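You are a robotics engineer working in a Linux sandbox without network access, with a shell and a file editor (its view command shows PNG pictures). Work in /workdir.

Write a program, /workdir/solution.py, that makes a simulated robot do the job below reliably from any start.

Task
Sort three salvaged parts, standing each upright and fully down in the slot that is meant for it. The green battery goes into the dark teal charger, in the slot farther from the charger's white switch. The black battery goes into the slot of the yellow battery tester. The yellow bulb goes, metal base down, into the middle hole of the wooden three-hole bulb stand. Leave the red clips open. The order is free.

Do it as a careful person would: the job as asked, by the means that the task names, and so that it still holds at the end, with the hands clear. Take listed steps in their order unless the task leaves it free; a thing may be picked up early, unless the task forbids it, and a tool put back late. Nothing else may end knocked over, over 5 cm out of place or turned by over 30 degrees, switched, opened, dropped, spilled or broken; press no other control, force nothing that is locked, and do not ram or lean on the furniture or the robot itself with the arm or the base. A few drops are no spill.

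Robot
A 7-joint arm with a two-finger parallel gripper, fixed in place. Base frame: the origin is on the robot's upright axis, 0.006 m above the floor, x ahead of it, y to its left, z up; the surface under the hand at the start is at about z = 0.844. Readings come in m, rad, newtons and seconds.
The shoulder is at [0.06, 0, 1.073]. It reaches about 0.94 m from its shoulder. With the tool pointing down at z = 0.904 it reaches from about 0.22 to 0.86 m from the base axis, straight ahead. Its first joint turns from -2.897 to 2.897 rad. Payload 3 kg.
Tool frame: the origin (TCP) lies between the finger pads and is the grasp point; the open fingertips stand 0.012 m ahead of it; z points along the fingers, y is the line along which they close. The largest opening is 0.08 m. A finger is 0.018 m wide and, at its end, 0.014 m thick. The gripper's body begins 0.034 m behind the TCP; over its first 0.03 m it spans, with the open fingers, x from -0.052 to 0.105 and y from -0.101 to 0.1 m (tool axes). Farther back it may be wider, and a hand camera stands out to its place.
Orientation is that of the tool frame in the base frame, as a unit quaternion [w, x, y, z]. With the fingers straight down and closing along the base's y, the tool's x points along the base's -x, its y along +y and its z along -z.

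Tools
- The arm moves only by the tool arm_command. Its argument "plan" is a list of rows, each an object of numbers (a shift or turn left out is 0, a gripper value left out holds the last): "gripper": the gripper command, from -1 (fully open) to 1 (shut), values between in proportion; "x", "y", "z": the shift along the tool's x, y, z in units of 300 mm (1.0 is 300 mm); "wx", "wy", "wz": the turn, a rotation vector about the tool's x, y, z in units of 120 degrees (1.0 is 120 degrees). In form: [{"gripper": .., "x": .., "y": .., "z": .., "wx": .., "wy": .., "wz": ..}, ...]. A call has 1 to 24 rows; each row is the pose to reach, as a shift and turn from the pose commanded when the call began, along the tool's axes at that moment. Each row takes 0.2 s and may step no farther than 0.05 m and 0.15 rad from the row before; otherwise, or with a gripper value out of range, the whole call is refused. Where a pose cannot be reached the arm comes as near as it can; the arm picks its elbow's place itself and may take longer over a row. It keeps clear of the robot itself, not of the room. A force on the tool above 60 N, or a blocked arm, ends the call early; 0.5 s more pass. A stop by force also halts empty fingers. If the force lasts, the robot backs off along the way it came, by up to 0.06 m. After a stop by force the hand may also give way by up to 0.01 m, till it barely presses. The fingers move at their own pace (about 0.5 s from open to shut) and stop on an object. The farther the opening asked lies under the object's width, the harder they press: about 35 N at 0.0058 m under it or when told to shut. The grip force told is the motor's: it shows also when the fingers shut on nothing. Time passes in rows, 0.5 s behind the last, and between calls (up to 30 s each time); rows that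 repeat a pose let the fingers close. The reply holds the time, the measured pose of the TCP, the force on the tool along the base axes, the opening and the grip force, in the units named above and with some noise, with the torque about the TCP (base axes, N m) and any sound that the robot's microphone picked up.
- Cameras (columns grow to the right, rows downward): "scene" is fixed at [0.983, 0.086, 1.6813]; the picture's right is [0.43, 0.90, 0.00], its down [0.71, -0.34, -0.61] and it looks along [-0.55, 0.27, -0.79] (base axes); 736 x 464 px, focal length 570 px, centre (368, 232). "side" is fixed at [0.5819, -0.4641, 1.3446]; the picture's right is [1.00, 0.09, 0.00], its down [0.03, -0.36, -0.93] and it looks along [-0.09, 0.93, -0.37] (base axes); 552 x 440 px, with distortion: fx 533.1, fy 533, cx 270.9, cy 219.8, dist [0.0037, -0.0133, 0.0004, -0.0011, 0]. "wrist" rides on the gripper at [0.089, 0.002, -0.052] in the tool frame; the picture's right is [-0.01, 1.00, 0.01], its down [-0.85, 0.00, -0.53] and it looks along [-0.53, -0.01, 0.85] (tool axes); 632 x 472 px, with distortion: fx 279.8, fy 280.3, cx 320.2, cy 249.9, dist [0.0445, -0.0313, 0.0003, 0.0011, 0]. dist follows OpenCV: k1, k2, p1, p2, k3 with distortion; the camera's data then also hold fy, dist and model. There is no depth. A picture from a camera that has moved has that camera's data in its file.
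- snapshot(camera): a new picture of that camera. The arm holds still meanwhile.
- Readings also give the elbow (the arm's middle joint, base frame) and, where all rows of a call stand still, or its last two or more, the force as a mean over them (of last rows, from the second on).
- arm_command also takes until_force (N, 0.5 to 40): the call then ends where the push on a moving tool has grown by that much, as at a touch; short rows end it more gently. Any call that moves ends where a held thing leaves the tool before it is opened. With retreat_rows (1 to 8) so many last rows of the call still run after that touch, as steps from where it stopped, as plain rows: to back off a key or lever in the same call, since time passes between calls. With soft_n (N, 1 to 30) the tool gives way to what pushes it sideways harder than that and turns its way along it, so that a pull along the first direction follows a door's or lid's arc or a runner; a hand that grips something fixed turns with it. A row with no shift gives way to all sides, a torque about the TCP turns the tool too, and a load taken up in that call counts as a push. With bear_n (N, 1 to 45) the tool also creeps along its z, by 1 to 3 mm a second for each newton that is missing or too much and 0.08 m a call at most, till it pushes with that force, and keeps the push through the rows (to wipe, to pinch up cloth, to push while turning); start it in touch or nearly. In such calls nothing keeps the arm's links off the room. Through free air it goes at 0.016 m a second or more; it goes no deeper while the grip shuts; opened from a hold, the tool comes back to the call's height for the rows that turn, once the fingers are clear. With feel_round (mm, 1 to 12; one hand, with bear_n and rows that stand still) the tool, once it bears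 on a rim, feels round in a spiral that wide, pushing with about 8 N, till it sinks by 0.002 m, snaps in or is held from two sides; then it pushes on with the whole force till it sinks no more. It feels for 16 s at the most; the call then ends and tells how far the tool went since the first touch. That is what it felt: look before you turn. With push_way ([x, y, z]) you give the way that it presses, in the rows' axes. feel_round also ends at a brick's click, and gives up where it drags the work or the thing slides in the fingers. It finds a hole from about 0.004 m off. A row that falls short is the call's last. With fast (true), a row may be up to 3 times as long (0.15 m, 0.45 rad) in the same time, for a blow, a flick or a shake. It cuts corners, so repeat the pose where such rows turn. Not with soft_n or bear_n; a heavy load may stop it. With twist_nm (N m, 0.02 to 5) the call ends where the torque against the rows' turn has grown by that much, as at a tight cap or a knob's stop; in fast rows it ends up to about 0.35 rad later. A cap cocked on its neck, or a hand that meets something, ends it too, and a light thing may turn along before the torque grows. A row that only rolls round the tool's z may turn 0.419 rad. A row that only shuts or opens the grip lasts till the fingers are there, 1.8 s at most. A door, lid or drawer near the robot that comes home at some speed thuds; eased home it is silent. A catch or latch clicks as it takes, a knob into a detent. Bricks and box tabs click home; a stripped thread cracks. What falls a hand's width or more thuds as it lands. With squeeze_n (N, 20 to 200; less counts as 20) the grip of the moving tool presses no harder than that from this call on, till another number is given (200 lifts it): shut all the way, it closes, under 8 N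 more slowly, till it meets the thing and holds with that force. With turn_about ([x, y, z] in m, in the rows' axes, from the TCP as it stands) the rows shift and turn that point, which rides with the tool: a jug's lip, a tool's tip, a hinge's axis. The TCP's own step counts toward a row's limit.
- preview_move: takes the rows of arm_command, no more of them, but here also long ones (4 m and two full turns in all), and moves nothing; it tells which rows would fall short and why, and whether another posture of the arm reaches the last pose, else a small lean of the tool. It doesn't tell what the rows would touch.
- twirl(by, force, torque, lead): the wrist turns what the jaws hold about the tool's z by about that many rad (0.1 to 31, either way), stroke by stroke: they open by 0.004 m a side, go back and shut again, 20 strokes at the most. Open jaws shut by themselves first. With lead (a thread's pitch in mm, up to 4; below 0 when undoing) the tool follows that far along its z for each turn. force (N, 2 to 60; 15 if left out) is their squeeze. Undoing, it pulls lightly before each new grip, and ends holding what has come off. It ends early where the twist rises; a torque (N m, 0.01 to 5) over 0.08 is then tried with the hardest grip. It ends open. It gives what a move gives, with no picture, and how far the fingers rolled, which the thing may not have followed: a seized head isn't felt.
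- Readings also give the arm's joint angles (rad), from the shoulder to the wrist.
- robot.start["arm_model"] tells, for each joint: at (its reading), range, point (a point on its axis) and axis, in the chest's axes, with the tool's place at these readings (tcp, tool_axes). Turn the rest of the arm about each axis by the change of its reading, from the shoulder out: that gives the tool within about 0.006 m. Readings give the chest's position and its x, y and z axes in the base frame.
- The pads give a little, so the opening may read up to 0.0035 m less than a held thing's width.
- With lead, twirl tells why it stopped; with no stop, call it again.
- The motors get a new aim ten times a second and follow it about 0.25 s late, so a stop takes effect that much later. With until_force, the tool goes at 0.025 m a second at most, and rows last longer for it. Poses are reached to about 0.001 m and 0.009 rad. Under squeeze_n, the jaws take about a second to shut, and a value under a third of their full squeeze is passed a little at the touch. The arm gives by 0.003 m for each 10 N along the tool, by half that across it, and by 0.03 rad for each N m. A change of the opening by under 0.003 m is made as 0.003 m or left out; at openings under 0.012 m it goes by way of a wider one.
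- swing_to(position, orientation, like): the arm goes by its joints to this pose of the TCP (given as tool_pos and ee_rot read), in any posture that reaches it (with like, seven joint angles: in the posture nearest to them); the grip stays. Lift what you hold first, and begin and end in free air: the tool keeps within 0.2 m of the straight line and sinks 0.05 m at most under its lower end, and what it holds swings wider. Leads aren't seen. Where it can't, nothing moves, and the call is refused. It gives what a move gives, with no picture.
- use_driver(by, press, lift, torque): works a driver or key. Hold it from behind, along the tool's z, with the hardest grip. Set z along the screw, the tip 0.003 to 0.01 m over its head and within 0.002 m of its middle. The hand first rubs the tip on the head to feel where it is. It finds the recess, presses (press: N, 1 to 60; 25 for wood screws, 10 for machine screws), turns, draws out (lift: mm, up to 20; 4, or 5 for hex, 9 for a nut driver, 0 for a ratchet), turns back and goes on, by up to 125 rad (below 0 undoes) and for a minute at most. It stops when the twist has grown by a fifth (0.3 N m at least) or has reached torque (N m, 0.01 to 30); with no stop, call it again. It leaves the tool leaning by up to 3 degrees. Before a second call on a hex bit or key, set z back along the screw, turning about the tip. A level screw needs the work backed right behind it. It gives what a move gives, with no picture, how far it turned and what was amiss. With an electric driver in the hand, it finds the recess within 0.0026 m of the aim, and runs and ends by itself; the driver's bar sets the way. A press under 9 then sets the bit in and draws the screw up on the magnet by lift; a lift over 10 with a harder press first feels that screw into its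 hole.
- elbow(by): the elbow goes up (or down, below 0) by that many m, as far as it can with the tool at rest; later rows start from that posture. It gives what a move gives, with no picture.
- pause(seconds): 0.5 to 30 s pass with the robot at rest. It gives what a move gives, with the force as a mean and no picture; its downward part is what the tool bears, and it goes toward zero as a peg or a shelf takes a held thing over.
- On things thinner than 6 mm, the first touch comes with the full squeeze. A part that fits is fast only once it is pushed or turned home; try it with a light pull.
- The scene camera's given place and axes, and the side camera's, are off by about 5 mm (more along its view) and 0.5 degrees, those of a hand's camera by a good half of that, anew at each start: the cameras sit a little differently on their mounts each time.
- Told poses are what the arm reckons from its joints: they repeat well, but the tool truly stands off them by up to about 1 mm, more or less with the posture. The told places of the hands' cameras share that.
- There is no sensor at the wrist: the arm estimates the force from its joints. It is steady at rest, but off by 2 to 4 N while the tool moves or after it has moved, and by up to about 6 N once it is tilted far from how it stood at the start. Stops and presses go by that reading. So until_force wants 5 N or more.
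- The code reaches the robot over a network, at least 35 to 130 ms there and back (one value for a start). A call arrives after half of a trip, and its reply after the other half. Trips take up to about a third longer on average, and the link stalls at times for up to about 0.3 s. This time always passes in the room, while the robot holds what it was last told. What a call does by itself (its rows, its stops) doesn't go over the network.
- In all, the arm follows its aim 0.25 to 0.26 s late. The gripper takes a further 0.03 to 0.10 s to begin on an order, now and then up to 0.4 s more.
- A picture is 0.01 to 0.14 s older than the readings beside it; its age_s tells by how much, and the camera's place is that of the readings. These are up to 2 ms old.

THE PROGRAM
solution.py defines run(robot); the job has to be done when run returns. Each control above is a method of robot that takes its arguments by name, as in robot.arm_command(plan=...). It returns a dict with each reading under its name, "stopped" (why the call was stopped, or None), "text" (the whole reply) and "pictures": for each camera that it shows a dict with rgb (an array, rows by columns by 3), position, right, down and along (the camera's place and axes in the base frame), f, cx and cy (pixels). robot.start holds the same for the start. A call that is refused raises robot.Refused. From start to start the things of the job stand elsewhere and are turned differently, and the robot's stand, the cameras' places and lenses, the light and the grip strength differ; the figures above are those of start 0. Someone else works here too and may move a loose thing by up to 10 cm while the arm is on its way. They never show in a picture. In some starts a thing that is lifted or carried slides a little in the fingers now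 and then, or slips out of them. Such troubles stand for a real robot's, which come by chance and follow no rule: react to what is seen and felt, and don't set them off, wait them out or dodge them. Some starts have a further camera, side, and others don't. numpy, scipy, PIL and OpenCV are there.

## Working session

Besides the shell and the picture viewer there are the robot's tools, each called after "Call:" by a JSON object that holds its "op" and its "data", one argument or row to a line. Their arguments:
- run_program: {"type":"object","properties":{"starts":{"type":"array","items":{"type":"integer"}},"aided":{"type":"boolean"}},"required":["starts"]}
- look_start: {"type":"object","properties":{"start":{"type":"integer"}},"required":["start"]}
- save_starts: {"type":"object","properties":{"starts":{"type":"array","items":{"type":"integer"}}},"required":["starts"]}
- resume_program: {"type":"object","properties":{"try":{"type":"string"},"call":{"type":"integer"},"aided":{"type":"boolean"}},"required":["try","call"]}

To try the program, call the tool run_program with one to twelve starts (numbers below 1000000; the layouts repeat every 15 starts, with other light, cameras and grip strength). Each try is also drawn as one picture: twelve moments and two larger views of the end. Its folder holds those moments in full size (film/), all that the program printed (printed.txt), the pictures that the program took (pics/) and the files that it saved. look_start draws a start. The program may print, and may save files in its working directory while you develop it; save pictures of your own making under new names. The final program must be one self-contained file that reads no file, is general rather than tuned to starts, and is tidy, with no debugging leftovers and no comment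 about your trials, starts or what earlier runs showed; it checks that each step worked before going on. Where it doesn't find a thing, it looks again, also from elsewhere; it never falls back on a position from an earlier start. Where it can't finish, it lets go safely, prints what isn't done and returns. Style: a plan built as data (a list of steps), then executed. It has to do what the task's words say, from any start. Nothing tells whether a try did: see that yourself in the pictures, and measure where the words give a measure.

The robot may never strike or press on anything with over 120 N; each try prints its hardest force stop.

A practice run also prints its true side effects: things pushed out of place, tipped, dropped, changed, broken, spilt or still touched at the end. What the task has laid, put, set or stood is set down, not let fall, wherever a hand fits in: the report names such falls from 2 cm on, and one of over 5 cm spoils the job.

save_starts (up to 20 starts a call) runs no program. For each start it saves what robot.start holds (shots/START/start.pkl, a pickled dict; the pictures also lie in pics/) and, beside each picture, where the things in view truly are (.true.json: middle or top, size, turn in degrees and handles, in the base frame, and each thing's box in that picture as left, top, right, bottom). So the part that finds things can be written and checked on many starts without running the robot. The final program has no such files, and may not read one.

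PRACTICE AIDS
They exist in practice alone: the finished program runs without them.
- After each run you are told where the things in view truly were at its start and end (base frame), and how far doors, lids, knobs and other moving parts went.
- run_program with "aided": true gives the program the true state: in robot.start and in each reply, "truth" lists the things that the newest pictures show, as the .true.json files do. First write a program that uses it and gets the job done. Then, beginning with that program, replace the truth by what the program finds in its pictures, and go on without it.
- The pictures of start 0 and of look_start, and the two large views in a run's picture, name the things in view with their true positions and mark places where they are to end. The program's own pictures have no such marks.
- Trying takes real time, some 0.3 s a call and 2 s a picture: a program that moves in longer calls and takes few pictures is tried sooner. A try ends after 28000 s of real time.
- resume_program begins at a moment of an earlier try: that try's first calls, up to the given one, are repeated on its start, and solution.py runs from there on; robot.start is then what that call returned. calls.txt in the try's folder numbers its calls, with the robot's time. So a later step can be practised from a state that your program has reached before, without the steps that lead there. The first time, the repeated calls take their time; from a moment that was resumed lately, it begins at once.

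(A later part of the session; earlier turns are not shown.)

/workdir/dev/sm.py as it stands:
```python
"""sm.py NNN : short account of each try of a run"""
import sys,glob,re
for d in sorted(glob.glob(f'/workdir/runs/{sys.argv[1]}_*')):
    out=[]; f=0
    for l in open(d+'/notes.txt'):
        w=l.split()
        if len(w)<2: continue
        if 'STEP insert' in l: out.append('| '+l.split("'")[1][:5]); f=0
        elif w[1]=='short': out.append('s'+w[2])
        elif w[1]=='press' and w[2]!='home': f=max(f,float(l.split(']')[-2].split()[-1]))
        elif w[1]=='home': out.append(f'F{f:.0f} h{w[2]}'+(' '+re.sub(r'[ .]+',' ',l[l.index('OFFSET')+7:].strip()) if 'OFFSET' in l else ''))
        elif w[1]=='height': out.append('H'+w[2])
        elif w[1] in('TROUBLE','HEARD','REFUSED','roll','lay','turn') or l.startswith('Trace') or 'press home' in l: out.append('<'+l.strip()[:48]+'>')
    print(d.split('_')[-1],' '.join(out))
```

```bash
cd /workdir/dev; python3 sm.py 032 | cut -c1-260; sed -n '/STEP grasp (.yellow/,/STEP inspect (.yellow/p' ../runs/032_start1008/notes.txt | cut -c1-200; cat tests/topple.py tests/drop.py
```

```text
start1001 | yello s-0.2 F6 h-0.2 H-0.5 | black s-1.1 F8 h-1.2 H-0.3 | green s-0.2 F5 h-0.5 H-0.1
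start1006 | yello s-0.4 F7 h-0.4 H-0.7 | black s-0.1 F12 h-0.1 H-0.2 | green s0.9 F4 h0.9 H0.3
start1007 | yello s-1.0 F8 h-1.0 H-0.6 | black s-0.4 F10 h-0.4 H0.1 | green s1.7 F6 h1.0 H0.5
start1008 | yello s16.8 <[59] TROUBLE it met the rim of the slot> | yello s0.2 F7 h0.2 H-0.8 | black s-0.6 F11 h-0.8 H-0.2 | green s0.2 F4 h-0.4 H-0.4
start1009 | yello s-0.0 F9 h-0.3 H-0.2 | black s-0.1 F11 h-0.1 H-0.4 | green s0.1 F8 h0.1 H-0.4
start1010 | yello s-0.1 F8 h-0.1 H-0.7 | black s0.7 F8 h-0.1 H0.1 | green s0.0 F4 h0.0 H-1.4
[36] STEP grasp ('yellow bulb', 'bulb stand')
[42] travel 2 [-0.34  0.52 -0.01  1.67  0.12  0.35  1.41] off 0.02
[43] measure yellow bulb 1 [ 0.83  -0.279  0.964] moved [-0.1 -0.3 -0.4] support 0.95 
[45] measure yellow bulb 1 [ 0.83  -0.278  0.964] moved [ 0.3  0.1 -0.7] support 0.59 
[46] STEP lift ('yellow bulb', 'bulb stand')
[48] in hand [ 0.2 -0.5  3.1] [-1.2  0.1] support 0.86
[49] STEP carry ('yellow bulb', 'bulb stand')
[53] travel 1 [-0.31  0.48  0.02  1.39 -0.02  1.88 -1.59] off 0.02
[54] in hand [ 0.3 -0.7  3.4] [ 0.2 -0.1] support 0.93
[54] measure bulb stand 1 [ 0.598 -0.167  0.86 ] moved [ 0.5  0.4 -0.2] support 0.98 
[54] STEP insert ('yellow bulb', 'bulb stand')
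[56] short 16.8 True [-0.9  1.2 -0.8]
[59] TROUBLE it met the rim of the slot
[59] STEP carry ('yellow bulb', 'bulb stand')
[60] travel 1 [-0.32  0.49  0.03  1.38 -0.02  1.89 -1.59] off 0.03
[61] in hand [ 2.9 -0.1  6.2] [7.6 0.9] support 0.84
[61] in hand [ 2.7 -0.2  6.7] [7.6 0.8] support 0.88
[61] measure bulb stand 1 [ 0.596 -0.168  0.861] moved [-1.5  0.   1.1] support 0.97 
[61] STEP insert ('yellow bulb', 'bulb stand')
[63] short 0.2 True [-0.5  2.   1.4]
[64] press [ 0.117 -0.175  0.   ] [-1.3  2.3  7.4]
[65] home 0.2
[65] STEP release ('yellow bulb', 'bulb stand')
[67] STEP inspect ('yellow bulb', 'bulb stand')

# practice only: lays each battery over in the tray once, to exercise the recovery
SORTING[:] = SORTING[1:]
_lift, _done = Worker.lift, set()
def lift(self, part, holder):
    if part in _done: return _lift(self, part, holder)
    _done.add(part)
    rng = np.random.default_rng(int(abs(self.pick.p[0]) * 1e6))
    self.mover.line(shifted(self.pick, 0.008 * UP), step=0.008)
    best = None
    for _ in range(30):
        T = turn(0.45 * heading(rng.uniform(0, 6.28)))
        goal = Pose(self.arm.aim.p, T @ self.arm.aim.R)
        j = self.kinematics.inverse(goal, self.arm.joints)
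        if j is not None and np.abs(j - self.arm.joints).max() < 0.9 and self.mover.gap(self.bench.room(), j) > 0.003: break
    self.arm.line(goal)
    self.arm.fingers(0.03); self.back_out(0.04); self.arm.fingers(0)
    self.mover.check(None)
HANDLING[:] = [(lift if a is _lift else a, b) for a, b in HANDLING]

# practice only: lets go of each part once, somewhere between lifting and the slot
_carry, _done = Worker.carry, set()
def carry(self, part, holder):
    if part in _done: return _carry(self, part, holder)
    _done.add(part)
    rng = np.random.default_rng(int(abs(self.pick.p[0]) * 1e6))
    put = self.hand_for(self.seat(part, holder), self.put_axes(holder))
    poses = [shifted(put, turn(UP * bearing(put.R[:, 0])) @ shift) for shift in PARTS[part].stand_offs]
    goal = min(poses, key=lambda pose: round(self.kinematics.strain(self.kinematics.posture(pose)), 1))
    chain = self.mover.route(self.kinematics.posture(goal), [])
    f = rng.uniform(0, 1) * (len(chain) - 1); k = int(f)
    chain = chain[:k + 1] + [chain[k] + (f - k) * (chain[k + 1] - chain[k])]
    for leg in zip(chain, chain[1:]): self.mover.swing(*leg, self.kinematics.forward(leg[1])[0])
    note("DROP", f, self.arm.pose.p)
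    self.arm.fingers(self.arm.opening + 0.008); self.mover.robot.pause(seconds=0.5); self.arm.fingers(0)
    self.mover.check(None)
HANDLING[:] = [(carry if a is _carry else a, carry if b is _carry else b) for a, b in HANDLING]
```

Call:
{"op": "run_program", "data": {
  "starts": [2000,2001,2002,2003,2004,2005,2006,2007,2008,2009,2010,2011]
}}

```text
start 2000: the program ran to its end; ended at 297 s after 167 calls; force stops 0; side effects: none; picture: runs/033_start2000/film.png
truly, at the start (base frame, m): rechargeable battery middle [0.489, -0.308, 0.886], turned -58.0 degrees; left charger slot top [0.689, -0.529, 0.89], turned -137.0 degrees; alkaline battery middle [0.524, -0.252, 0.886], turned -169.0 degrees; battery tester slot top [0.226, -0.413, 0.884], turned -124.0 degrees; light bulb middle [0.405, -0.79, 0.949], turned -137.0 degrees; middle bulb stand hole top [0.337, -0.539, 0.868], turned -140.0 degrees; battery tester clip middle [0.243, -0.425, 0.953], turned to 100.0 degrees (shut 0.0, open 100.0); battery tester button middle [0.163, -0.37, 0.887], slid to -0.0 (shut 0.0, open 0.003); battery tester middle [0.196, -0.393, 0.895], turned -124.0 degrees; light bulb middle [0.286, -0.581, 0.921], turned -140.0 degrees; game disc middle [0.156, -0.666, 0.878], turned -137.0 degrees; disc rest middle [0.156, -0.666, 0.867], turned -137.0 degrees; light bulb middle [0.388, -0.496, 0.921], turned -140.0 degrees; bulb stand middle [0.337, -0.539, 0.873], turned -140.0 degrees
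truly, at the end (base frame, m): rechargeable battery middle [0.689, -0.529, 0.916], turned -55.0 degrees; left charger slot top [0.689, -0.529, 0.89], turned -137.0 degrees; alkaline battery middle [0.226, -0.413, 0.91], turned -157.0 degrees; battery tester slot top [0.226, -0.413, 0.884], turned -124.0 degrees; light bulb middle [0.337, -0.538, 0.921], turned 48.0 degrees; middle bulb stand hole top [0.337, -0.539, 0.868], turned -140.0 degrees; battery tester clip middle [0.243, -0.426, 0.953], turned to 100.0 degrees (shut 0.0, open 100.0); light bulb middle [0.388, -0.497, 0.921], turned -140.0 degrees; battery tray middle [0.504, -0.353, 0.866], turned -131.0 degrees; battery tester button middle [0.163, -0.371, 0.888], slid to -0.0 (shut 0.0, open 0.003); battery tester middle [0.196, -0.393, 0.895], turned -124.0 degrees; light bulb middle [0.286, -0.581, 0.921], turned -140.0 degrees; bulb stand middle [0.337, -0.539, 0.873], turned -140.0 degrees; used battery box middle [0.638, -0.393, 0.892], turned -137.0 degrees
truly, parts that move: battery tester clip turns from 0 (shut) to 100 (open) degrees: 100 at the start, 100 to 100 on the way, 100 at the end; battery tester button slides from 0 (shut) to 3 (open) mm: -0 at the start, -0 to -0 on the way, -0 at the end; top left bench drawer slides from 0 (shut) to 560 (open) mm: 0 at the start, 0 to 0 on the way, 0 at the end; battery charger switch turns from -12 (shut) to 12 (open) degrees: -12 at the start, -12 to -12 on the way, -12 at the end; right charger clip turns from 0 (shut) to 100 (open) degrees: 100 at the start, 100 to 100 on the way, 100 at the end; left charger clip turns from 0 (shut) to 100 (open) degrees: 100 at the start, 100 to 100 on the way, 100 at the end; blue cabinet drawer in the fifth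 row and first col slides from 0 (shut) to 95 (open) mm: 0 at the start, 0 to 0 on the way, 0 at the end; blue cabinet drawer in the fifth row and second co slides from 0 (shut) to 95 (open) mm: 0 at the start, 0 to 0 on the way, 0 at the end

start 2001: the program ran to its end; ended at 280 s after 156 calls; force stops 0; side effects: none; picture: runs/033_start2001/film.png
truly, at the start (base frame, m): rechargeable battery middle [0.621, 0.236, 0.876], turned 73.0 degrees; left charger slot top [0.857, 0.325, 0.881], turned -88.0 degrees; alkaline battery middle [0.559, 0.332, 0.876], turned 104.0 degrees; battery tester slot top [0.449, 0.037, 0.875], turned -81.0 degrees; light bulb middle [0.868, -0.06, 0.94], turned -88.0 degrees; middle bulb stand hole top [0.617, 0.044, 0.858], turned -71.0 degrees; battery tester clip middle [0.47, 0.04, 0.943], turned to 100.0 degrees (shut 0.0, open 100.0); light bulb middle [0.638, -0.018, 0.912], turned -71.0 degrees; light bulb middle [0.596, 0.107, 0.912], turned -71.0 degrees; battery tester button middle [0.374, 0.025, 0.878], slid to -0.0 (shut 0.0, open 0.003); battery tester middle [0.413, 0.031, 0.886], turned -81.0 degrees; bulb stand middle [0.617, 0.044, 0.864], turned -71.0 degrees; game disc middle [0.612, -0.168, 0.869], turned -88.0 degrees; disc rest middle [0.612, -0.168, 0.858], turned -88.0 degrees; hex nut middle [0.934, 0.097, 1.172], turned 174.0 degrees; wooden bead middle [0.934, 0.097, 1.234], turned -108.0 degrees
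truly, at the end (base frame, m): rechargeable battery middle [0.858, 0.325, 0.906], turned 2.0 degrees; left charger slot top [0.857, 0.325, 0.881], turned -88.0 degrees; alkaline battery middle [0.45, 0.037, 0.9], turned 86.0 degrees; battery tester slot top [0.449, 0.037, 0.875], turned -81.0 degrees; light bulb middle [0.617, 0.045, 0.912], turned -62.0 degrees; middle bulb stand hole top [0.617, 0.044, 0.858], turned -71.0 degrees; battery tester clip middle [0.47, 0.04, 0.943], turned to 100.0 degrees (shut 0.0, open 100.0); light bulb middle [0.596, 0.107, 0.912], turned -71.0 degrees; battery tester button middle [0.374, 0.025, 0.878], slid to -0.0 (shut 0.0, open 0.003); battery tester middle [0.413, 0.031, 0.886], turned -81.0 degrees; battery tray middle [0.6, 0.292, 0.857], turned -80.0 degrees; light bulb middle [0.638, -0.018, 0.912], turned -71.0 degrees; bulb stand middle [0.617, 0.044, 0.864], turned -71.0 degrees; used battery box middle [0.72, 0.376, 0.883], turned -88.0 degrees
truly, parts that move: battery tester clip turns from 0 (shut) to 100 (open) degrees: 100 at the start, 100 to 100 on the way, 100 at the end; battery tester button slides from 0 (shut) to 3 (open) mm: -0 at the start, -0 to -0 on the way, -0 at the end; top left bench drawer slides from 0 (shut) to 560 (open) mm: 0 at the start, 0 to 0 on the way, 0 at the end; battery charger switch turns from -12 (shut) to 12 (open) degrees: -12 at the start, -12 to -12 on the way, -12 at the end; right charger clip turns from 0 (shut) to 100 (open) degrees: 100 at the start, 100 to 100 on the way, 100 at the end; left charger clip turns from 0 (shut) to 100 (open) degrees: 100 at the start, 100 to 100 on the way, 100 at the end; bulb tester switch turns from -12 (shut) to 12 (open) degrees: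 -12 at the start, -12 to -12 on the way, -12 at the end; blue cabinet drawer in the fifth row and fifth col slides from 0 (shut) to 95 (open) mm: 0 at the start, 0 to 0 on the way, 0 at the end

start 2002: the program ran to its end; ended at 261 s after 158 calls; force stops 0; side effects: none; picture: runs/033_start2002/film.png
truly, at the start (base frame, m): rechargeable battery middle [0.653, -0.172, 0.885], turned 95.0 degrees; left charger slot top [0.772, -0.386, 0.889], turned -136.0 degrees; alkaline battery middle [0.531, -0.179, 0.885], turned 24.0 degrees; battery tester slot top [0.28, -0.289, 0.883], turned -137.0 degrees; light bulb middle [0.496, -0.654, 0.948], turned -136.0 degrees; middle bulb stand hole top [0.399, -0.408, 0.867], turned -135.0 degrees; battery tester clip middle [0.294, -0.305, 0.951], turned to 100.0 degrees (shut 0.0, open 100.0); light bulb middle [0.352, -0.454, 0.92], turned -135.0 degrees; game disc middle [0.243, -0.538, 0.876], turned -136.0 degrees; battery tester button middle [0.228, -0.233, 0.886], slid to -0.0 (shut 0.0, open 0.003); disc rest middle [0.243, -0.538, 0.866], turned -136.0 degrees; battery tester middle [0.255, -0.263, 0.894], turned -137.0 degrees; game disc middle [0.132, -0.646, 0.876], turned -86.0 degrees; disc rest middle [0.132, -0.646, 0.866], turned -136.0 degrees; light bulb middle [0.446, -0.361, 0.92], turned -135.0 degrees; bulb stand middle [0.399, -0.408, 0.872], turned -135.0 degrees
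truly, at the end (base frame, m): 
truly, parts that move: battery tester clip turns from 0 (shut) to 100 (open) degrees: 100 at the start, 100 to 100 on the way, 100 at the end; battery tester button slides from 0 (shut) to 3 (open) mm: -0 at the start, -0 to -0 on the way, -0 at the end; top left bench drawer slides from 0 (shut) to 560 (open) mm: 0 at the start, 0 to 0 on the way, 0 at the end; battery charger switch turns from -12 (shut) to 12 (open) degrees: -12 at the start, -12 to -12 on the way, -12 at the end; right charger clip turns from 0 (shut) to 100 (open) degrees: 100 at the start, 100 to 100 on the way, 100 at the end; left charger clip turns from 0 (shut) to 100 (open) degrees: 100 at the start, 100 to 100 on the way, 100 at the end; bulb tester switch turns from -12 (shut) to 12 (open) degrees: -12 at the start, -12 to -12 on the way, -12 at the end; blue cabinet drawer in the fifth row and fifth col slides from 0 (shut) to 95 (open) mm: 0 at the start, 0 to 0 on the way, 0 at the end
Trying again: standing the green battery in the charger, as it met the rim of the slot.

start 2003: the program ran to its end; ended at 256 s after 146 calls; force stops 0; side effects: none; picture: runs/033_start2003/film.png
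truly, at the start (base frame, m): rechargeable battery middle [0.539, 0.123, 0.889], turned -13.0 degrees; left charger slot top [0.801, 0.274, 0.893], turned -83.0 degrees; alkaline battery middle [0.513, 0.237, 0.889], turned -87.0 degrees; battery tester slot top [0.432, -0.063, 0.887], turned -83.0 degrees; light bulb middle [0.846, -0.108, 0.952], turned -83.0 degrees; middle bulb stand hole top [0.59, -0.036, 0.871], turned -78.0 degrees; battery tray middle [0.56, 0.212, 0.869], turned -69.0 degrees; light bulb middle [0.576, 0.028, 0.924], turned -78.0 degrees; used battery box middle [0.66, 0.313, 0.896], turned -83.0 degrees; battery tester clip middle [0.453, -0.06, 0.956], turned to 100.0 degrees (shut 0.0, open 100.0); bulb stand middle [0.59, -0.036, 0.876], turned -78.0 degrees; battery tester middle [0.396, -0.067, 0.898], turned -83.0 degrees; battery tester button middle [0.357, -0.072, 0.89], slid to -0.0 (shut 0.0, open 0.003); light bulb middle [0.604, -0.101, 0.924], turned -78.0 degrees; left charger clip middle [0.822, 0.277, 0.962], turned to 100.0 degrees (shut 0.0, open 100.0); right charger clip middle [0.827, 0.237, 0.962], turned to 100.0 degrees (shut 0.0, open 100.0)
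truly, at the end (base frame, m): rechargeable battery middle [0.801, 0.274, 0.919], turned 11.0 degrees; left charger slot top [0.801, 0.274, 0.893], turned -83.0 degrees; alkaline battery middle [0.433, -0.063, 0.913], turned -106.0 degrees; battery tester slot top [0.432, -0.063, 0.887], turned -83.0 degrees; light bulb middle [0.59, -0.037, 0.924], turned 121.0 degrees; middle bulb stand hole top [0.59, -0.036, 0.871], turned -78.0 degrees; light bulb middle [0.576, 0.028, 0.924], turned -78.0 degrees; battery tester clip middle [0.454, -0.06, 0.956], turned to 100.0 degrees (shut 0.0, open 100.0); battery tray middle [0.56, 0.212, 0.869], turned -69.0 degrees; light bulb middle [0.604, -0.101, 0.924], turned -78.0 degrees; battery tester button middle [0.357, -0.072, 0.891], slid to -0.0 (shut 0.0, open 0.003); battery tester middle [0.396, -0.067, 0.898], turned -83.0 degrees; bulb stand middle [0.59, -0.036, 0.876], turned -78.0 degrees; used battery box middle [0.66, 0.313, 0.896], turned -83.0 degrees; spare drawer knob middle [0.888, 0.134, 1.19], turned -18.0 degrees; right charger clip middle [0.827, 0.237, 0.962], turned to 100.0 degrees (shut 0.0, open 100.0)
truly, parts that move: battery tester clip turns from 0 (shut) to 100 (open) degrees: 100 at the start, 100 to 100 on the way, 100 at the end; battery tester button slides from 0 (shut) to 3 (open) mm: -0 at the start, -0 to -0 on the way, -0 at the end; left charger clip turns from 0 (shut) to 100 (open) degrees: 100 at the start, 100 to 100 on the way, 100 at the end; right charger clip turns from 0 (shut) to 100 (open) degrees: 100 at the start, 100 to 100 on the way, 100 at the end; battery charger switch turns from -12 (shut) to 12 (open) degrees: -12 at the start, -12 to -12 on the way, -12 at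 the end; top left bench drawer slides from 0 (shut) to 560 (open) mm: 0 at the start, 0 to 0 on the way, 0 at the end; blue cabinet drawer in the fifth row and first col slides from 0 (shut) to 95 (open) mm: 0 at the start, 0 to 0 on the way, 0 at the end; bulb tester switch turns from -12 (shut) to 12 (open) degrees: -12 at the start, -12 to -12 on the way, -12 at the end

start 2004: the program ran to its end; ended at 267 s after 157 calls; force stops 0; side effects: none; picture: runs/033_start2004/film.png
truly, at the start (base frame, m): rechargeable battery middle [0.442, 0.438, 0.888], turned 24.0 degrees; left charger slot top [0.643, 0.6, 0.893], turned -51.0 degrees; alkaline battery middle [0.516, 0.395, 0.888], turned -47.0 degrees; battery tester slot top [0.51, 0.137, 0.887], turned -37.0 degrees; light bulb middle [0.887, 0.303, 0.952], turned -51.0 degrees; middle bulb stand hole top [0.641, 0.238, 0.87], turned -63.0 degrees; battery tray middle [0.457, 0.417, 0.869], turned -57.0 degrees; battery tester clip middle [0.523, 0.155, 0.955], turned to 100.0 degrees (shut 0.0, open 100.0); light bulb middle [0.611, 0.297, 0.924], turned -63.0 degrees; battery tester middle [0.489, 0.109, 0.898], turned -37.0 degrees; battery tester button middle [0.465, 0.076, 0.89], slid to -0.0 (shut 0.0, open 0.003); used battery box middle [0.503, 0.557, 0.895], turned -51.0 degrees; bulb stand middle [0.641, 0.238, 0.876], turned -63.0 degrees; light bulb middle [0.67, 0.179, 0.924], turned -63.0 degrees
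truly, at the end (base frame, m): rechargeable battery middle [0.643, 0.601, 0.918], turned 27.0 degrees; left charger slot top [0.643, 0.6, 0.893], turned -51.0 degrees; alkaline battery middle [0.51, 0.138, 0.912], turned -10.0 degrees; battery tester slot top [0.51, 0.138, 0.887], turned -37.0 degrees; light bulb middle [0.641, 0.238, 0.924], turned 132.0 degrees; middle bulb stand hole top [0.641, 0.238, 0.87], turned -63.0 degrees; battery tester clip middle [0.523, 0.155, 0.955], turned to 100.0 degrees (shut 0.0, open 100.0); light bulb middle [0.611, 0.297, 0.924], turned -63.0 degrees; battery tray middle [0.457, 0.417, 0.869], turned -57.0 degrees; battery tester button middle [0.465, 0.077, 0.89], slid to -0.0 (shut 0.0, open 0.003); battery tester middle [0.489, 0.109, 0.898], turned -37.0 degrees; light bulb middle [0.67, 0.179, 0.924], turned -63.0 degrees; bulb stand middle [0.641, 0.238, 0.876], turned -63.0 degrees; used battery box middle [0.503, 0.557, 0.895], turned -51.0 degrees
truly, parts that move: battery tester clip turns from 0 (shut) to 100 (open) degrees: 100 at the start, 100 to 100 on the way, 100 at the end; battery tester button slides from 0 (shut) to 3 (open) mm: -0 at the start, -0 to -0 on the way, -0 at the end; top left bench drawer slides from 0 (shut) to 560 (open) mm: 0 at the start, 0 to 0 on the way, 0 at the end; battery charger switch turns from -12 (shut) to 12 (open) degrees: -12 at the start, -12 to -12 on the way, -12 at the end; right charger clip turns from 0 (shut) to 100 (open) degrees: 100 at the start, 100 to 100 on the way, 100 at the end; left charger clip turns from 0 (shut) to 100 (open) degrees: 100 at the start, 100 to 100 on the way, 100 at the end; blue cabinet drawer in the fifth row and first col slides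 from 0 (shut) to 95 (open) mm: 0 at the start, 0 to 0 on the way, 0 at the end; bulb tester switch turns from -12 (shut) to 12 (open) degrees: -12 at the start, -12 to -12 on the way, -12 at the end

start 2005: the program ran to its end; ended at 274 s after 154 calls; force stops 0; side effects: none; picture: runs/033_start2005/film.png
truly, at the start (base frame, m): rechargeable battery middle [0.584, -0.036, 0.879], turned 119.0 degrees; left charger slot top [0.832, 0.047, 0.884], turned -93.0 degrees; alkaline battery middle [0.584, 0.114, 0.879], turned -35.0 degrees; battery tester slot top [0.421, -0.217, 0.878], turned -81.0 degrees; light bulb middle [0.814, -0.337, 0.943], turned -93.0 degrees; middle bulb stand hole top [0.58, -0.224, 0.861], turned -75.0 degrees; battery tray middle [0.573, 0.042, 0.86], turned -80.0 degrees; battery tester clip middle [0.442, -0.213, 0.946], turned to 100.0 degrees (shut 0.0, open 100.0); light bulb middle [0.563, -0.16, 0.915], turned -75.0 degrees; used battery box middle [0.7, 0.108, 0.887], turned -93.0 degrees; battery tester button middle [0.346, -0.229, 0.881], slid to -0.0 (shut 0.0, open 0.003); battery tester middle [0.385, -0.223, 0.889], turned -81.0 degrees
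truly, at the end (base frame, m): rechargeable battery middle [0.833, 0.046, 0.909], turned 150.0 degrees; left charger slot top [0.832, 0.047, 0.884], turned -93.0 degrees; alkaline battery middle [0.421, -0.216, 0.903], turned -19.0 degrees; battery tester slot top [0.421, -0.217, 0.878], turned -81.0 degrees; light bulb middle [0.579, -0.224, 0.915], turned -57.0 degrees; middle bulb stand hole top [0.58, -0.224, 0.861], turned -75.0 degrees; light bulb middle [0.564, -0.16, 0.915], turned -75.0 degrees; battery tester clip middle [0.442, -0.213, 0.946], turned to 100.0 degrees (shut 0.0, open 100.0); battery tray middle [0.573, 0.042, 0.86], turned -80.0 degrees; used battery box middle [0.7, 0.108, 0.887], turned -93.0 degrees; battery tester middle [0.385, -0.223, 0.889], turned -81.0 degrees; battery tester button middle [0.346, -0.229, 0.881], slid to -0.0 (shut 0.0, open 0.003); light bulb middle [0.597, -0.288, 0.915], turned -75.0 degrees; bulb stand middle [0.58, -0.224, 0.867], turned -75.0 degrees; right charger clip middle [0.852, 0.006, 0.952], turned to 100.0 degrees (shut 0.0, open 100.0); left charger clip middle [0.854, 0.046, 0.952], turned to 100.0 degrees (shut 0.0, open 100.0)
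truly, parts that move: battery tester clip turns from 0 (shut) to 100 (open) degrees: 100 at the start, 100 to 100 on the way, 100 at the end; battery tester button slides from 0 (shut) to 3 (open) mm: -0 at the start, -0 to -0 on the way, -0 at the end; left charger clip turns from 0 (shut) to 100 (open) degrees: 100 at the start, 100 to 100 on the way, 100 at the end; right charger clip turns from 0 (shut) to 100 (open) degrees: 100 at the start, 100 to 100 on the way, 100 at the end; top left bench drawer slides from 0 (shut) to 560 (open) mm: 0 at the start, 0 to 0 on the way, 0 at the end; battery charger switch turns from -12 (shut) to 12 (open) degrees: -12 at the start, -12 to -12 on the way, -12 at the end; blue cabinet drawer in the fifth row and first col slides from 0 (shut) to 95 (open) mm: 0 at the start, 0 to 0 on the way, 0 at the end; blue cabinet drawer in the fifth row and second co slides from 0 (shut) to 95 (open) mm: 0 at the start, 0 to 0 on the way, 0 at the end

start 2006: the program ran to its end; ended at 285 s after 171 calls; force stops 0; side effects: none; picture: runs/033_start2006/film.png
truly, at the start (base frame, m): rechargeable battery middle [0.543, 0.127, 0.871], turned -59.0 degrees; left charger slot top [0.831, 0.197, 0.876], turned -89.0 degrees; alkaline battery middle [0.584, 0.114, 0.871], turned 111.0 degrees; battery tester slot top [0.438, -0.103, 0.87], turned -94.0 degrees; light bulb middle [0.84, -0.188, 0.935], turned -89.0 degrees; middle bulb stand hole top [0.609, -0.085, 0.853], turned -70.0 degrees; battery tray middle [0.583, 0.153, 0.852], turned -69.0 degrees; used battery box middle [0.695, 0.249, 0.878], turned -89.0 degrees
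truly, at the end (base frame, m): rechargeable battery middle [0.832, 0.198, 0.901], turned -35.0 degrees; left charger slot top [0.831, 0.197, 0.876], turned -89.0 degrees; alkaline battery middle [0.438, -0.103, 0.895], turned 123.0 degrees; battery tester slot top [0.438, -0.103, 0.87], turned -94.0 degrees; light bulb middle [0.609, -0.084, 0.907], turned -58.0 degrees; middle bulb stand hole top [0.609, -0.085, 0.853], turned -70.0 degrees; light bulb middle [0.586, -0.023, 0.907], turned -70.0 degrees; battery tester clip middle [0.459, -0.105, 0.938], turned to 100.0 degrees (shut 0.0, open 100.0); battery tray middle [0.583, 0.153, 0.852], turned -69.0 degrees; battery tester button middle [0.362, -0.099, 0.873], slid to -0.0 (shut 0.0, open 0.003); battery tester middle [0.402, -0.101, 0.881], turned -94.0 degrees; light bulb middle [0.632, -0.147, 0.907], turned -70.0 degrees; bulb stand middle [0.609, -0.085, 0.859], turned -70.0 degrees; used battery box middle [0.695, 0.249, 0.878], turned -89.0 degrees; right charger clip middle [0.854, 0.157, 0.944], turned to 100.0 degrees (shut 0.0, open 100.0); battery charger switch middle [0.825, 0.102, 0.882], turned to -12.0 degrees (shut -12.0, open 12.0)
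truly, parts that move: battery tester clip turns from 0 (shut) to 100 (open) degrees: 100 at the start, 100 to 100 on the way, 100 at the end; battery tester button slides from 0 (shut) to 3 (open) mm: -0 at the start, -0 to -0 on the way, -0 at the end; right charger clip turns from 0 (shut) to 100 (open) degrees: 100 at the start, 100 to 100 on the way, 100 at the end; left charger clip turns from 0 (shut) to 100 (open) degrees: 100 at the start, 100 to 100 on the way, 100 at the end; top left bench drawer slides from 0 (shut) to 560 (open) mm: 0 at the start, 0 to 0 on the way, 0 at the end; battery charger switch turns from -12 (shut) to 12 (open) degrees: -12 at the start, -12 to -12 on the way, -12 at the end; blue cabinet drawer in the fifth row and first col slides from 0 (shut) to 95 (open) mm: 0 at the start, 0 to 0 on the way, 0 at the end; blue cabinet drawer in the fifth row and second co slides from 0 (shut) to 95 (open) mm: 0 at the start, 0 to 0 on the way, 0 at the end
Trying again: standing the green battery in the charger, as it slid in the fingers.

start 2007: the program ran to its end; ended at 242 s after 148 calls; force stops 0; side effects: none; picture: runs/033_start2007/film.png
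truly, at the start (base frame, m): rechargeable battery middle [0.598, 0.182, 0.884], turned -148.0 degrees; left charger slot top [0.825, 0.159, 0.889], turned -85.0 degrees; alkaline battery middle [0.525, 0.107, 0.884], turned 22.0 degrees; battery tester slot top [0.455, -0.155, 0.883], turned -82.0 degrees; light bulb middle [0.858, -0.225, 0.948], turned -85.0 degrees; middle bulb stand hole top [0.606, -0.149, 0.866], turned -66.0 degrees; battery tester clip middle [0.476, -0.152, 0.951], turned to 100.0 degrees (shut 0.0, open 100.0); battery tester button middle [0.38, -0.166, 0.886], slid to -0.0 (shut 0.0, open 0.003); battery tester middle [0.419, -0.161, 0.894], turned -82.0 degrees; light bulb middle [0.579, -0.088, 0.92], turned -66.0 degrees; light bulb middle [0.633, -0.209, 0.92], turned -66.0 degrees; bulb stand middle [0.606, -0.149, 0.872], turned -66.0 degrees; game disc middle [0.608, -0.347, 0.876], turned -85.0 degrees; disc rest middle [0.608, -0.347, 0.865], turned -85.0 degrees
truly, at the end (base frame, m): rechargeable battery middle [0.826, 0.158, 0.914], turned -139.0 degrees; left charger slot top [0.825, 0.159, 0.889], turned -85.0 degrees; alkaline battery middle [0.456, -0.156, 0.908], turned 22.0 degrees; battery tester slot top [0.455, -0.155, 0.883], turned -82.0 degrees; light bulb middle [0.606, -0.148, 0.92], turned -56.0 degrees; middle bulb stand hole top [0.606, -0.149, 0.866], turned -66.0 degrees; battery tester clip middle [0.476, -0.152, 0.951], turned to 100.0 degrees (shut 0.0, open 100.0); light bulb middle [0.579, -0.089, 0.92], turned -66.0 degrees; battery tester button middle [0.38, -0.166, 0.886], slid to -0.0 (shut 0.0, open 0.003); battery tester middle [0.419, -0.161, 0.894], turned -82.0 degrees; light bulb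 middle [0.633, -0.209, 0.92], turned -66.0 degrees; bulb stand middle [0.606, -0.149, 0.872], turned -66.0 degrees; battery tray middle [0.575, 0.12, 0.865], turned -85.0 degrees; game disc middle [0.608, -0.347, 0.876], turned -85.0 degrees; disc rest middle [0.608, -0.347, 0.865], turned -85.0 degrees
truly, parts that move: battery tester clip turns from 0 (shut) to 100 (open) degrees: 100 at the start, 100 to 100 on the way, 100 at the end; battery tester button slides from 0 (shut) to 3 (open) mm: -0 at the start, -0 to -0 on the way, -0 at the end; right charger clip turns from 0 (shut) to 100 (open) degrees: 100 at the start, 100 to 100 on the way, 100 at the end; battery charger switch turns from -12 (shut) to 12 (open) degrees: -12 at the start, -12 to -12 on the way, -12 at the end; top left bench drawer slides from 0 (shut) to 560 (open) mm: 0 at the start, 0 to 0 on the way, 0 at the end; left charger clip turns from 0 (shut) to 100 (open) degrees: 100 at the start, 100 to 100 on the way, 100 at the end; blue cabinet drawer in the fifth row and first col slides from 0 (shut) to 95 (open) mm: 0 at the start, 0 to 0 on the way, 0 at the end; blue cabinet drawer in the fourth row and first co slides from 0 (shut) to 95 (open) mm: 0 at the start, 0 to 0 on the way, 0 at the end

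start 2008: the program ran to its end; ended at 276 s after 172 calls; force stops 0; side effects: none; picture: runs/033_start2008/film.png
truly, at the start (base frame, m): rechargeable battery middle [0.588, 0.22, 0.88], turned -169.0 degrees; left charger slot top [0.812, 0.19, 0.884], turned -84.0 degrees; alkaline battery middle [0.538, 0.107, 0.88], turned 135.0 degrees; battery tester slot top [0.428, -0.143, 0.878], turned -90.0 degrees; light bulb middle [0.851, -0.193, 0.943], turned -84.0 degrees; middle bulb stand hole top [0.588, -0.109, 0.862], turned -66.0 degrees; light bulb middle [0.561, -0.048, 0.915], turned -66.0 degrees; battery tester clip middle [0.45, -0.142, 0.946], turned to 100.0 degrees (shut 0.0, open 100.0); light bulb middle [0.615, -0.169, 0.915], turned -66.0 degrees; battery tester middle [0.392, -0.143, 0.889], turned -90.0 degrees; battery tester button middle [0.352, -0.143, 0.881], slid to -0.0 (shut 0.0, open 0.003); bulb stand middle [0.588, -0.109, 0.867], turned -66.0 degrees; battery tray middle [0.554, 0.139, 0.86], turned -78.0 degrees; used battery box middle [0.672, 0.232, 0.884], turned -84.0 degrees; game disc middle [0.602, -0.318, 0.873], turned -84.0 degrees; disc rest middle [0.602, -0.318, 0.861], turned -84.0 degrees
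truly, at the end (base frame, m): rechargeable battery middle [0.813, 0.19, 0.91], turned -174.0 degrees; left charger slot top [0.812, 0.19, 0.884], turned -84.0 degrees; alkaline battery middle [0.429, -0.143, 0.904], turned 135.0 degrees; battery tester slot top [0.428, -0.143, 0.878], turned -90.0 degrees; light bulb middle [0.588, -0.11, 0.915], turned 145.0 degrees; middle bulb stand hole top [0.588, -0.109, 0.862], turned -66.0 degrees; light bulb middle [0.561, -0.048, 0.915], turned -66.0 degrees; battery tray middle [0.554, 0.139, 0.86], turned -78.0 degrees; battery tester clip middle [0.45, -0.142, 0.947], turned to 100.0 degrees (shut 0.0, open 100.0); used battery box middle [0.672, 0.232, 0.884], turned -84.0 degrees; light bulb middle [0.615, -0.169, 0.915], turned -66.0 degrees; bulb stand middle [0.588, -0.109, 0.867], turned -66.0 degrees; battery tester button middle [0.352, -0.143, 0.881], slid to -0.0 (shut 0.0, open 0.003); battery tester middle [0.392, -0.143, 0.889], turned -90.0 degrees; cabinet foot middle [0.889, 0.129, 1.176], turned -36.0 degrees; right charger clip middle [0.838, 0.153, 0.953], turned to 100.0 degrees (shut 0.0, open 100.0)
truly, parts that move: battery tester clip turns from 0 (shut) to 100 (open) degrees: 100 at the start, 100 to 100 on the way, 100 at the end; battery tester button slides from 0 (shut) to 3 (open) mm: -0 at the start, -0 to -0 on the way, -0 at the end; right charger clip turns from 0 (shut) to 100 (open) degrees: 100 at the start, 100 to 100 on the way, 100 at the end; left charger clip turns from 0 (shut) to 100 (open) degrees: 100 at the start, 100 to 100 on the way, 100 at the end; battery charger switch turns from -12 (shut) to 12 (open) degrees: -12 at the start, -12 to -12 on the way, -12 at the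 end; blue cabinet drawer in the fifth row and first col slides from 0 (shut) to 95 (open) mm: 0 at the start, 0 to 0 on the way, 0 at the end; blue cabinet drawer in the fifth row and second co slides from 0 (shut) to 95 (open) mm: 0 at the start, 0 to 0 on the way, 0 at the end; bulb tester switch turns from -12 (shut) to 12 (open) degrees: -12 at the start, -12 to -12 on the way, -12 at the end
Trying again: standing the green battery in the charger, as it slipped out of the fingers.

start 2009: the program ran to its end; ended at 257 s after 149 calls; force stops 0; side effects: none; picture: runs/033_start2009/film.png
truly, at the start (base frame, m): rechargeable battery middle [0.651, 0.059, 0.877], turned -59.0 degrees; left charger slot top [0.855, 0.136, 0.882], turned -94.0 degrees; alkaline battery middle [0.596, 0.155, 0.877], turned -160.0 degrees; battery tester slot top [0.439, -0.122, 0.876], turned -91.0 degrees; light bulb middle [0.83, -0.248, 0.941], turned -94.0 degrees; middle bulb stand hole top [0.586, -0.118, 0.859], turned -91.0 degrees; battery tray middle [0.594, 0.137, 0.858], turned -88.0 degrees; light bulb middle [0.586, -0.052, 0.913], turned -91.0 degrees; battery tester clip middle [0.46, -0.123, 0.944], turned to 100.0 degrees (shut 0.0, open 100.0); used battery box middle [0.724, 0.2, 0.884], turned -94.0 degrees; battery tester button middle [0.363, -0.121, 0.879], slid to -0.0 (shut 0.0, open 0.003); battery tester middle [0.403, -0.122, 0.887], turned -91.0 degrees; bulb stand middle [0.586, -0.118, 0.865], turned -91.0 degrees; light bulb middle [0.585, -0.184, 0.913], turned -91.0 degrees; left charger clip middle [0.876, 0.135, 0.95], turned to 100.0 degrees (shut 0.0, open 100.0); right charger clip middle [0.874, 0.095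, 0.95], turned to 100.0 degrees (shut 0.0, open 100.0)
truly, at the end (base frame, m): rechargeable battery middle [0.855, 0.136, 0.907], turned 1.0 degrees; left charger slot top [0.855, 0.136, 0.882], turned -94.0 degrees; alkaline battery middle [0.439, -0.123, 0.901], turned -173.0 degrees; battery tester slot top [0.439, -0.122, 0.876], turned -91.0 degrees; light bulb middle [0.585, -0.118, 0.913], turned 108.0 degrees; middle bulb stand hole top [0.586, -0.118, 0.859], turned -91.0 degrees; battery tester clip middle [0.46, -0.123, 0.944], turned to 100.0 degrees (shut 0.0, open 100.0); light bulb middle [0.586, -0.052, 0.913], turned -91.0 degrees; battery tray middle [0.594, 0.137, 0.858], turned -88.0 degrees; light bulb middle [0.585, -0.184, 0.913], turned -91.0 degrees; battery tester button middle [0.363, -0.121, 0.879], slid to -0.0 (shut 0.0, open 0.003); battery tester middle [0.403, -0.122, 0.887], turned -91.0 degrees; bulb stand middle [0.586, -0.118, 0.865], turned -91.0 degrees; used battery box middle [0.724, 0.2, 0.884], turned -94.0 degrees; spare drawer knob middle [0.915, -0.018, 1.18], turned -29.0 degrees; right charger clip middle [0.874, 0.095, 0.95], turned to 100.0 degrees (shut 0.0, open 100.0)
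truly, parts that move: battery tester clip turns from 0 (shut) to 100 (open) degrees: 100 at the start, 100 to 100 on the way, 100 at the end; battery tester button slides from 0 (shut) to 3 (open) mm: -0 at the start, -0 to -0 on the way, -0 at the end; left charger clip turns from 0 (shut) to 100 (open) degrees: 100 at the start, 100 to 100 on the way, 100 at the end; right charger clip turns from 0 (shut) to 100 (open) degrees: 100 at the start, 100 to 100 on the way, 100 at the end; top left bench drawer slides from 0 (shut) to 560 (open) mm: 0 at the start, 0 to 0 on the way, 0 at the end; battery charger switch turns from -12 (shut) to 12 (open) degrees: -12 at the start, -12 to -12 on the way, -12 at the end; blue cabinet drawer in the fifth row and first col slides from 0 (shut) to 95 (open) mm: 0 at the start, 0 to 0 on the way, 0 at the end; bulb tester switch turns from -12 (shut) to 12 (open) degrees: -12 at the start, -12 to -12 on the way, -12 at the end

start 2010: the program ran to its end; ended at 355 s after 219 calls; force stops 0; side effects: none; picture: runs/033_start2010/film.png
truly, at the start (base frame, m): rechargeable battery middle [0.437, 0.399, 0.873], turned -157.0 degrees; left charger slot top [0.54, 0.675, 0.878], turned -40.0 degrees; alkaline battery middle [0.448, 0.493, 0.873], turned -30.0 degrees; battery tester slot top [0.507, 0.186, 0.872], turned -46.0 degrees; light bulb middle [0.834, 0.427, 0.937], turned -40.0 degrees; middle bulb stand hole top [0.6, 0.318, 0.856], turned -53.0 degrees; battery tester clip middle [0.523, 0.201, 0.94], turned to 100.0 degrees (shut 0.0, open 100.0); battery tester button middle [0.453, 0.134, 0.875], slid to -0.0 (shut 0.0, open 0.003); battery tester middle [0.481, 0.161, 0.883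], turned -46.0 degrees; light bulb middle [0.56, 0.37, 0.909], turned -53.0 degrees; light bulb middle [0.64, 0.265, 0.909], turned -53.0 degrees; battery tray middle [0.407, 0.465, 0.854], turned -24.0 degrees; bulb stand middle [0.6, 0.318, 0.861], turned -53.0 degrees
truly, at the end (base frame, m): rechargeable battery middle [0.54, 0.675, 0.903], turned -135.0 degrees; left charger slot top [0.54, 0.675, 0.878], turned -40.0 degrees; alkaline battery middle [0.507, 0.187, 0.897], turned -72.0 degrees; battery tester slot top [0.507, 0.186, 0.872], turned -46.0 degrees; light bulb middle [0.6, 0.318, 0.909], turned 137.0 degrees; middle bulb stand hole top [0.6, 0.318, 0.856], turned -53.0 degrees; battery tester clip middle [0.523, 0.201, 0.94], turned to 100.0 degrees (shut 0.0, open 100.0); light bulb middle [0.56, 0.37, 0.909], turned -53.0 degrees; battery tester button middle [0.453, 0.134, 0.875], slid to -0.0 (shut 0.0, open 0.003); battery tester middle [0.481, 0.161, 0.883], turned -46.0 degrees; battery tray middle [0.408, 0.465, 0.854], turned -24.0 degrees; light bulb middle [0.64, 0.265, 0.909], turned -53.0 degrees; bulb stand middle [0.6, 0.318, 0.861], turned -53.0 degrees; used battery box middle [0.41, 0.608, 0.88], turned -40.0 degrees
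truly, parts that move: battery tester clip turns from 0 (shut) to 100 (open) degrees: 100 at the start, 100 to 100 on the way, 100 at the end; battery tester button slides from 0 (shut) to 3 (open) mm: -0 at the start, -0 to -0 on the way, -0 at the end; top left bench drawer slides from 0 (shut) to 560 (open) mm: 0 at the start, 0 to 0 on the way, 0 at the end; battery charger switch turns from -12 (shut) to 12 (open) degrees: -12 at the start, -12 to -12 on the way, -12 at the end; right charger clip turns from 0 (shut) to 100 (open) degrees: 100 at the start, 100 to 100 on the way, 100 at the end; left charger clip turns from 0 (shut) to 100 (open) degrees: 100 at the start, 100 to 100 on the way, 100 at the end; blue cabinet drawer in the fifth row and first col slides from 0 (shut) to 95 (open) mm: 0 at the start, 0 to 0 on the way, 0 at the end; bulb tester switch turns from -12 (shut) to 12 (open) degrees: -12 at the start, -12 to -12 on the way, -12 at the end
Trying again: standing the black battery in the tester, as it slid in the fingers.
Trying again: standing the black battery in the tester, as it slid in the fingers.
Trying again: standing the green battery in the charger, as it slid in the fingers.

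start 2011: the program ran to its end; ended at 255 s after 144 calls; force stops 0; side effects: none; picture: runs/033_start2011/film.png
truly, at the start (base frame, m): rechargeable battery middle [0.575, 0.301, 0.887], turned -164.0 degrees; left charger slot top [0.822, 0.41, 0.891], turned -85.0 degrees; alkaline battery middle [0.589, 0.37, 0.887], turned -31.0 degrees; battery tester slot top [0.448, 0.086, 0.885], turned -98.0 degrees; light bulb middle [0.857, 0.027, 0.95], turned -85.0 degrees; middle bulb stand hole top [0.612, 0.107, 0.869], turned -94.0 degrees; battery tester clip middle [0.47, 0.083, 0.953], turned to 100.0 degrees (shut 0.0, open 100.0); game disc middle [0.607, -0.096, 0.879], turned -85.0 degrees; game disc middle [0.621, -0.251, 0.879], turned -35.0 degrees; light bulb middle [0.608, 0.041, 0.922], turned -94.0 degrees; disc rest middle [0.607, -0.096, 0.868], turned -85.0 degrees; battery tester button middle [0.373, 0.096, 0.888], slid to -0.0 (shut 0.0, open 0.003); disc rest middle [0.621, -0.251, 0.868], turned -85.0 degrees; battery tester middle [0.413, 0.091, 0.896], turned -98.0 degrees
truly, at the end (base frame, m): rechargeable battery middle [0.823, 0.41, 0.917], turned -153.0 degrees; left charger slot top [0.822, 0.41, 0.891], turned -85.0 degrees; alkaline battery middle [0.449, 0.085, 0.911], turned -62.0 degrees; battery tester slot top [0.448, 0.086, 0.885], turned -98.0 degrees; light bulb middle [0.612, 0.106, 0.922], turned 101.0 degrees; middle bulb stand hole top [0.612, 0.107, 0.869], turned -94.0 degrees; battery tester clip middle [0.47, 0.083, 0.954], turned to 100.0 degrees (shut 0.0, open 100.0); battery tester button middle [0.373, 0.096, 0.888], slid to -0.0 (shut 0.0, open 0.003); light bulb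 middle [0.616, 0.173, 0.922], turned -94.0 degrees; battery tester middle [0.413, 0.091, 0.896], turned -98.0 degrees; light bulb middle [0.608, 0.041, 0.922], turned -94.0 degrees; battery tray middle [0.565, 0.371, 0.867], turned -78.0 degrees; bulb stand middle [0.612, 0.107, 0.874], turned -94.0 degrees; used battery box middle [0.682, 0.453, 0.893], turned -85.0 degrees
truly, parts that move: battery tester clip turns from 0 (shut) to 100 (open) degrees: 100 at the start, 100 to 100 on the way, 100 at the end; battery tester button slides from 0 (shut) to 3 (open) mm: -0 at the start, -0 to -0 on the way, -0 at the end; battery charger switch turns from -12 (shut) to 12 (open) degrees: -12 at the start, -12 to -12 on the way, -12 at the end; right charger clip turns from 0 (shut) to 100 (open) degrees: 100 at the start, 100 to 100 on the way, 100 at the end; left charger clip turns from 0 (shut) to 100 (open) degrees: 100 at the start, 100 to 100 on the way, 100 at the end; bulb tester switch turns from -12 (shut) to 12 (open) degrees: -12 at the start, -12 to -12 on the way, -12 at the end; blue cabinet drawer in the fifth row and fifth col slides from 0 (shut) to 95 (open) mm: 0 at the start, 0 to 0 on the way, 0 at the end; blue cabinet drawer in the fifth row and fourth co slides from 0 (shut) to 95 (open) mm: 0 at the start, 0 to 0 on the way, 0 at the end
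```

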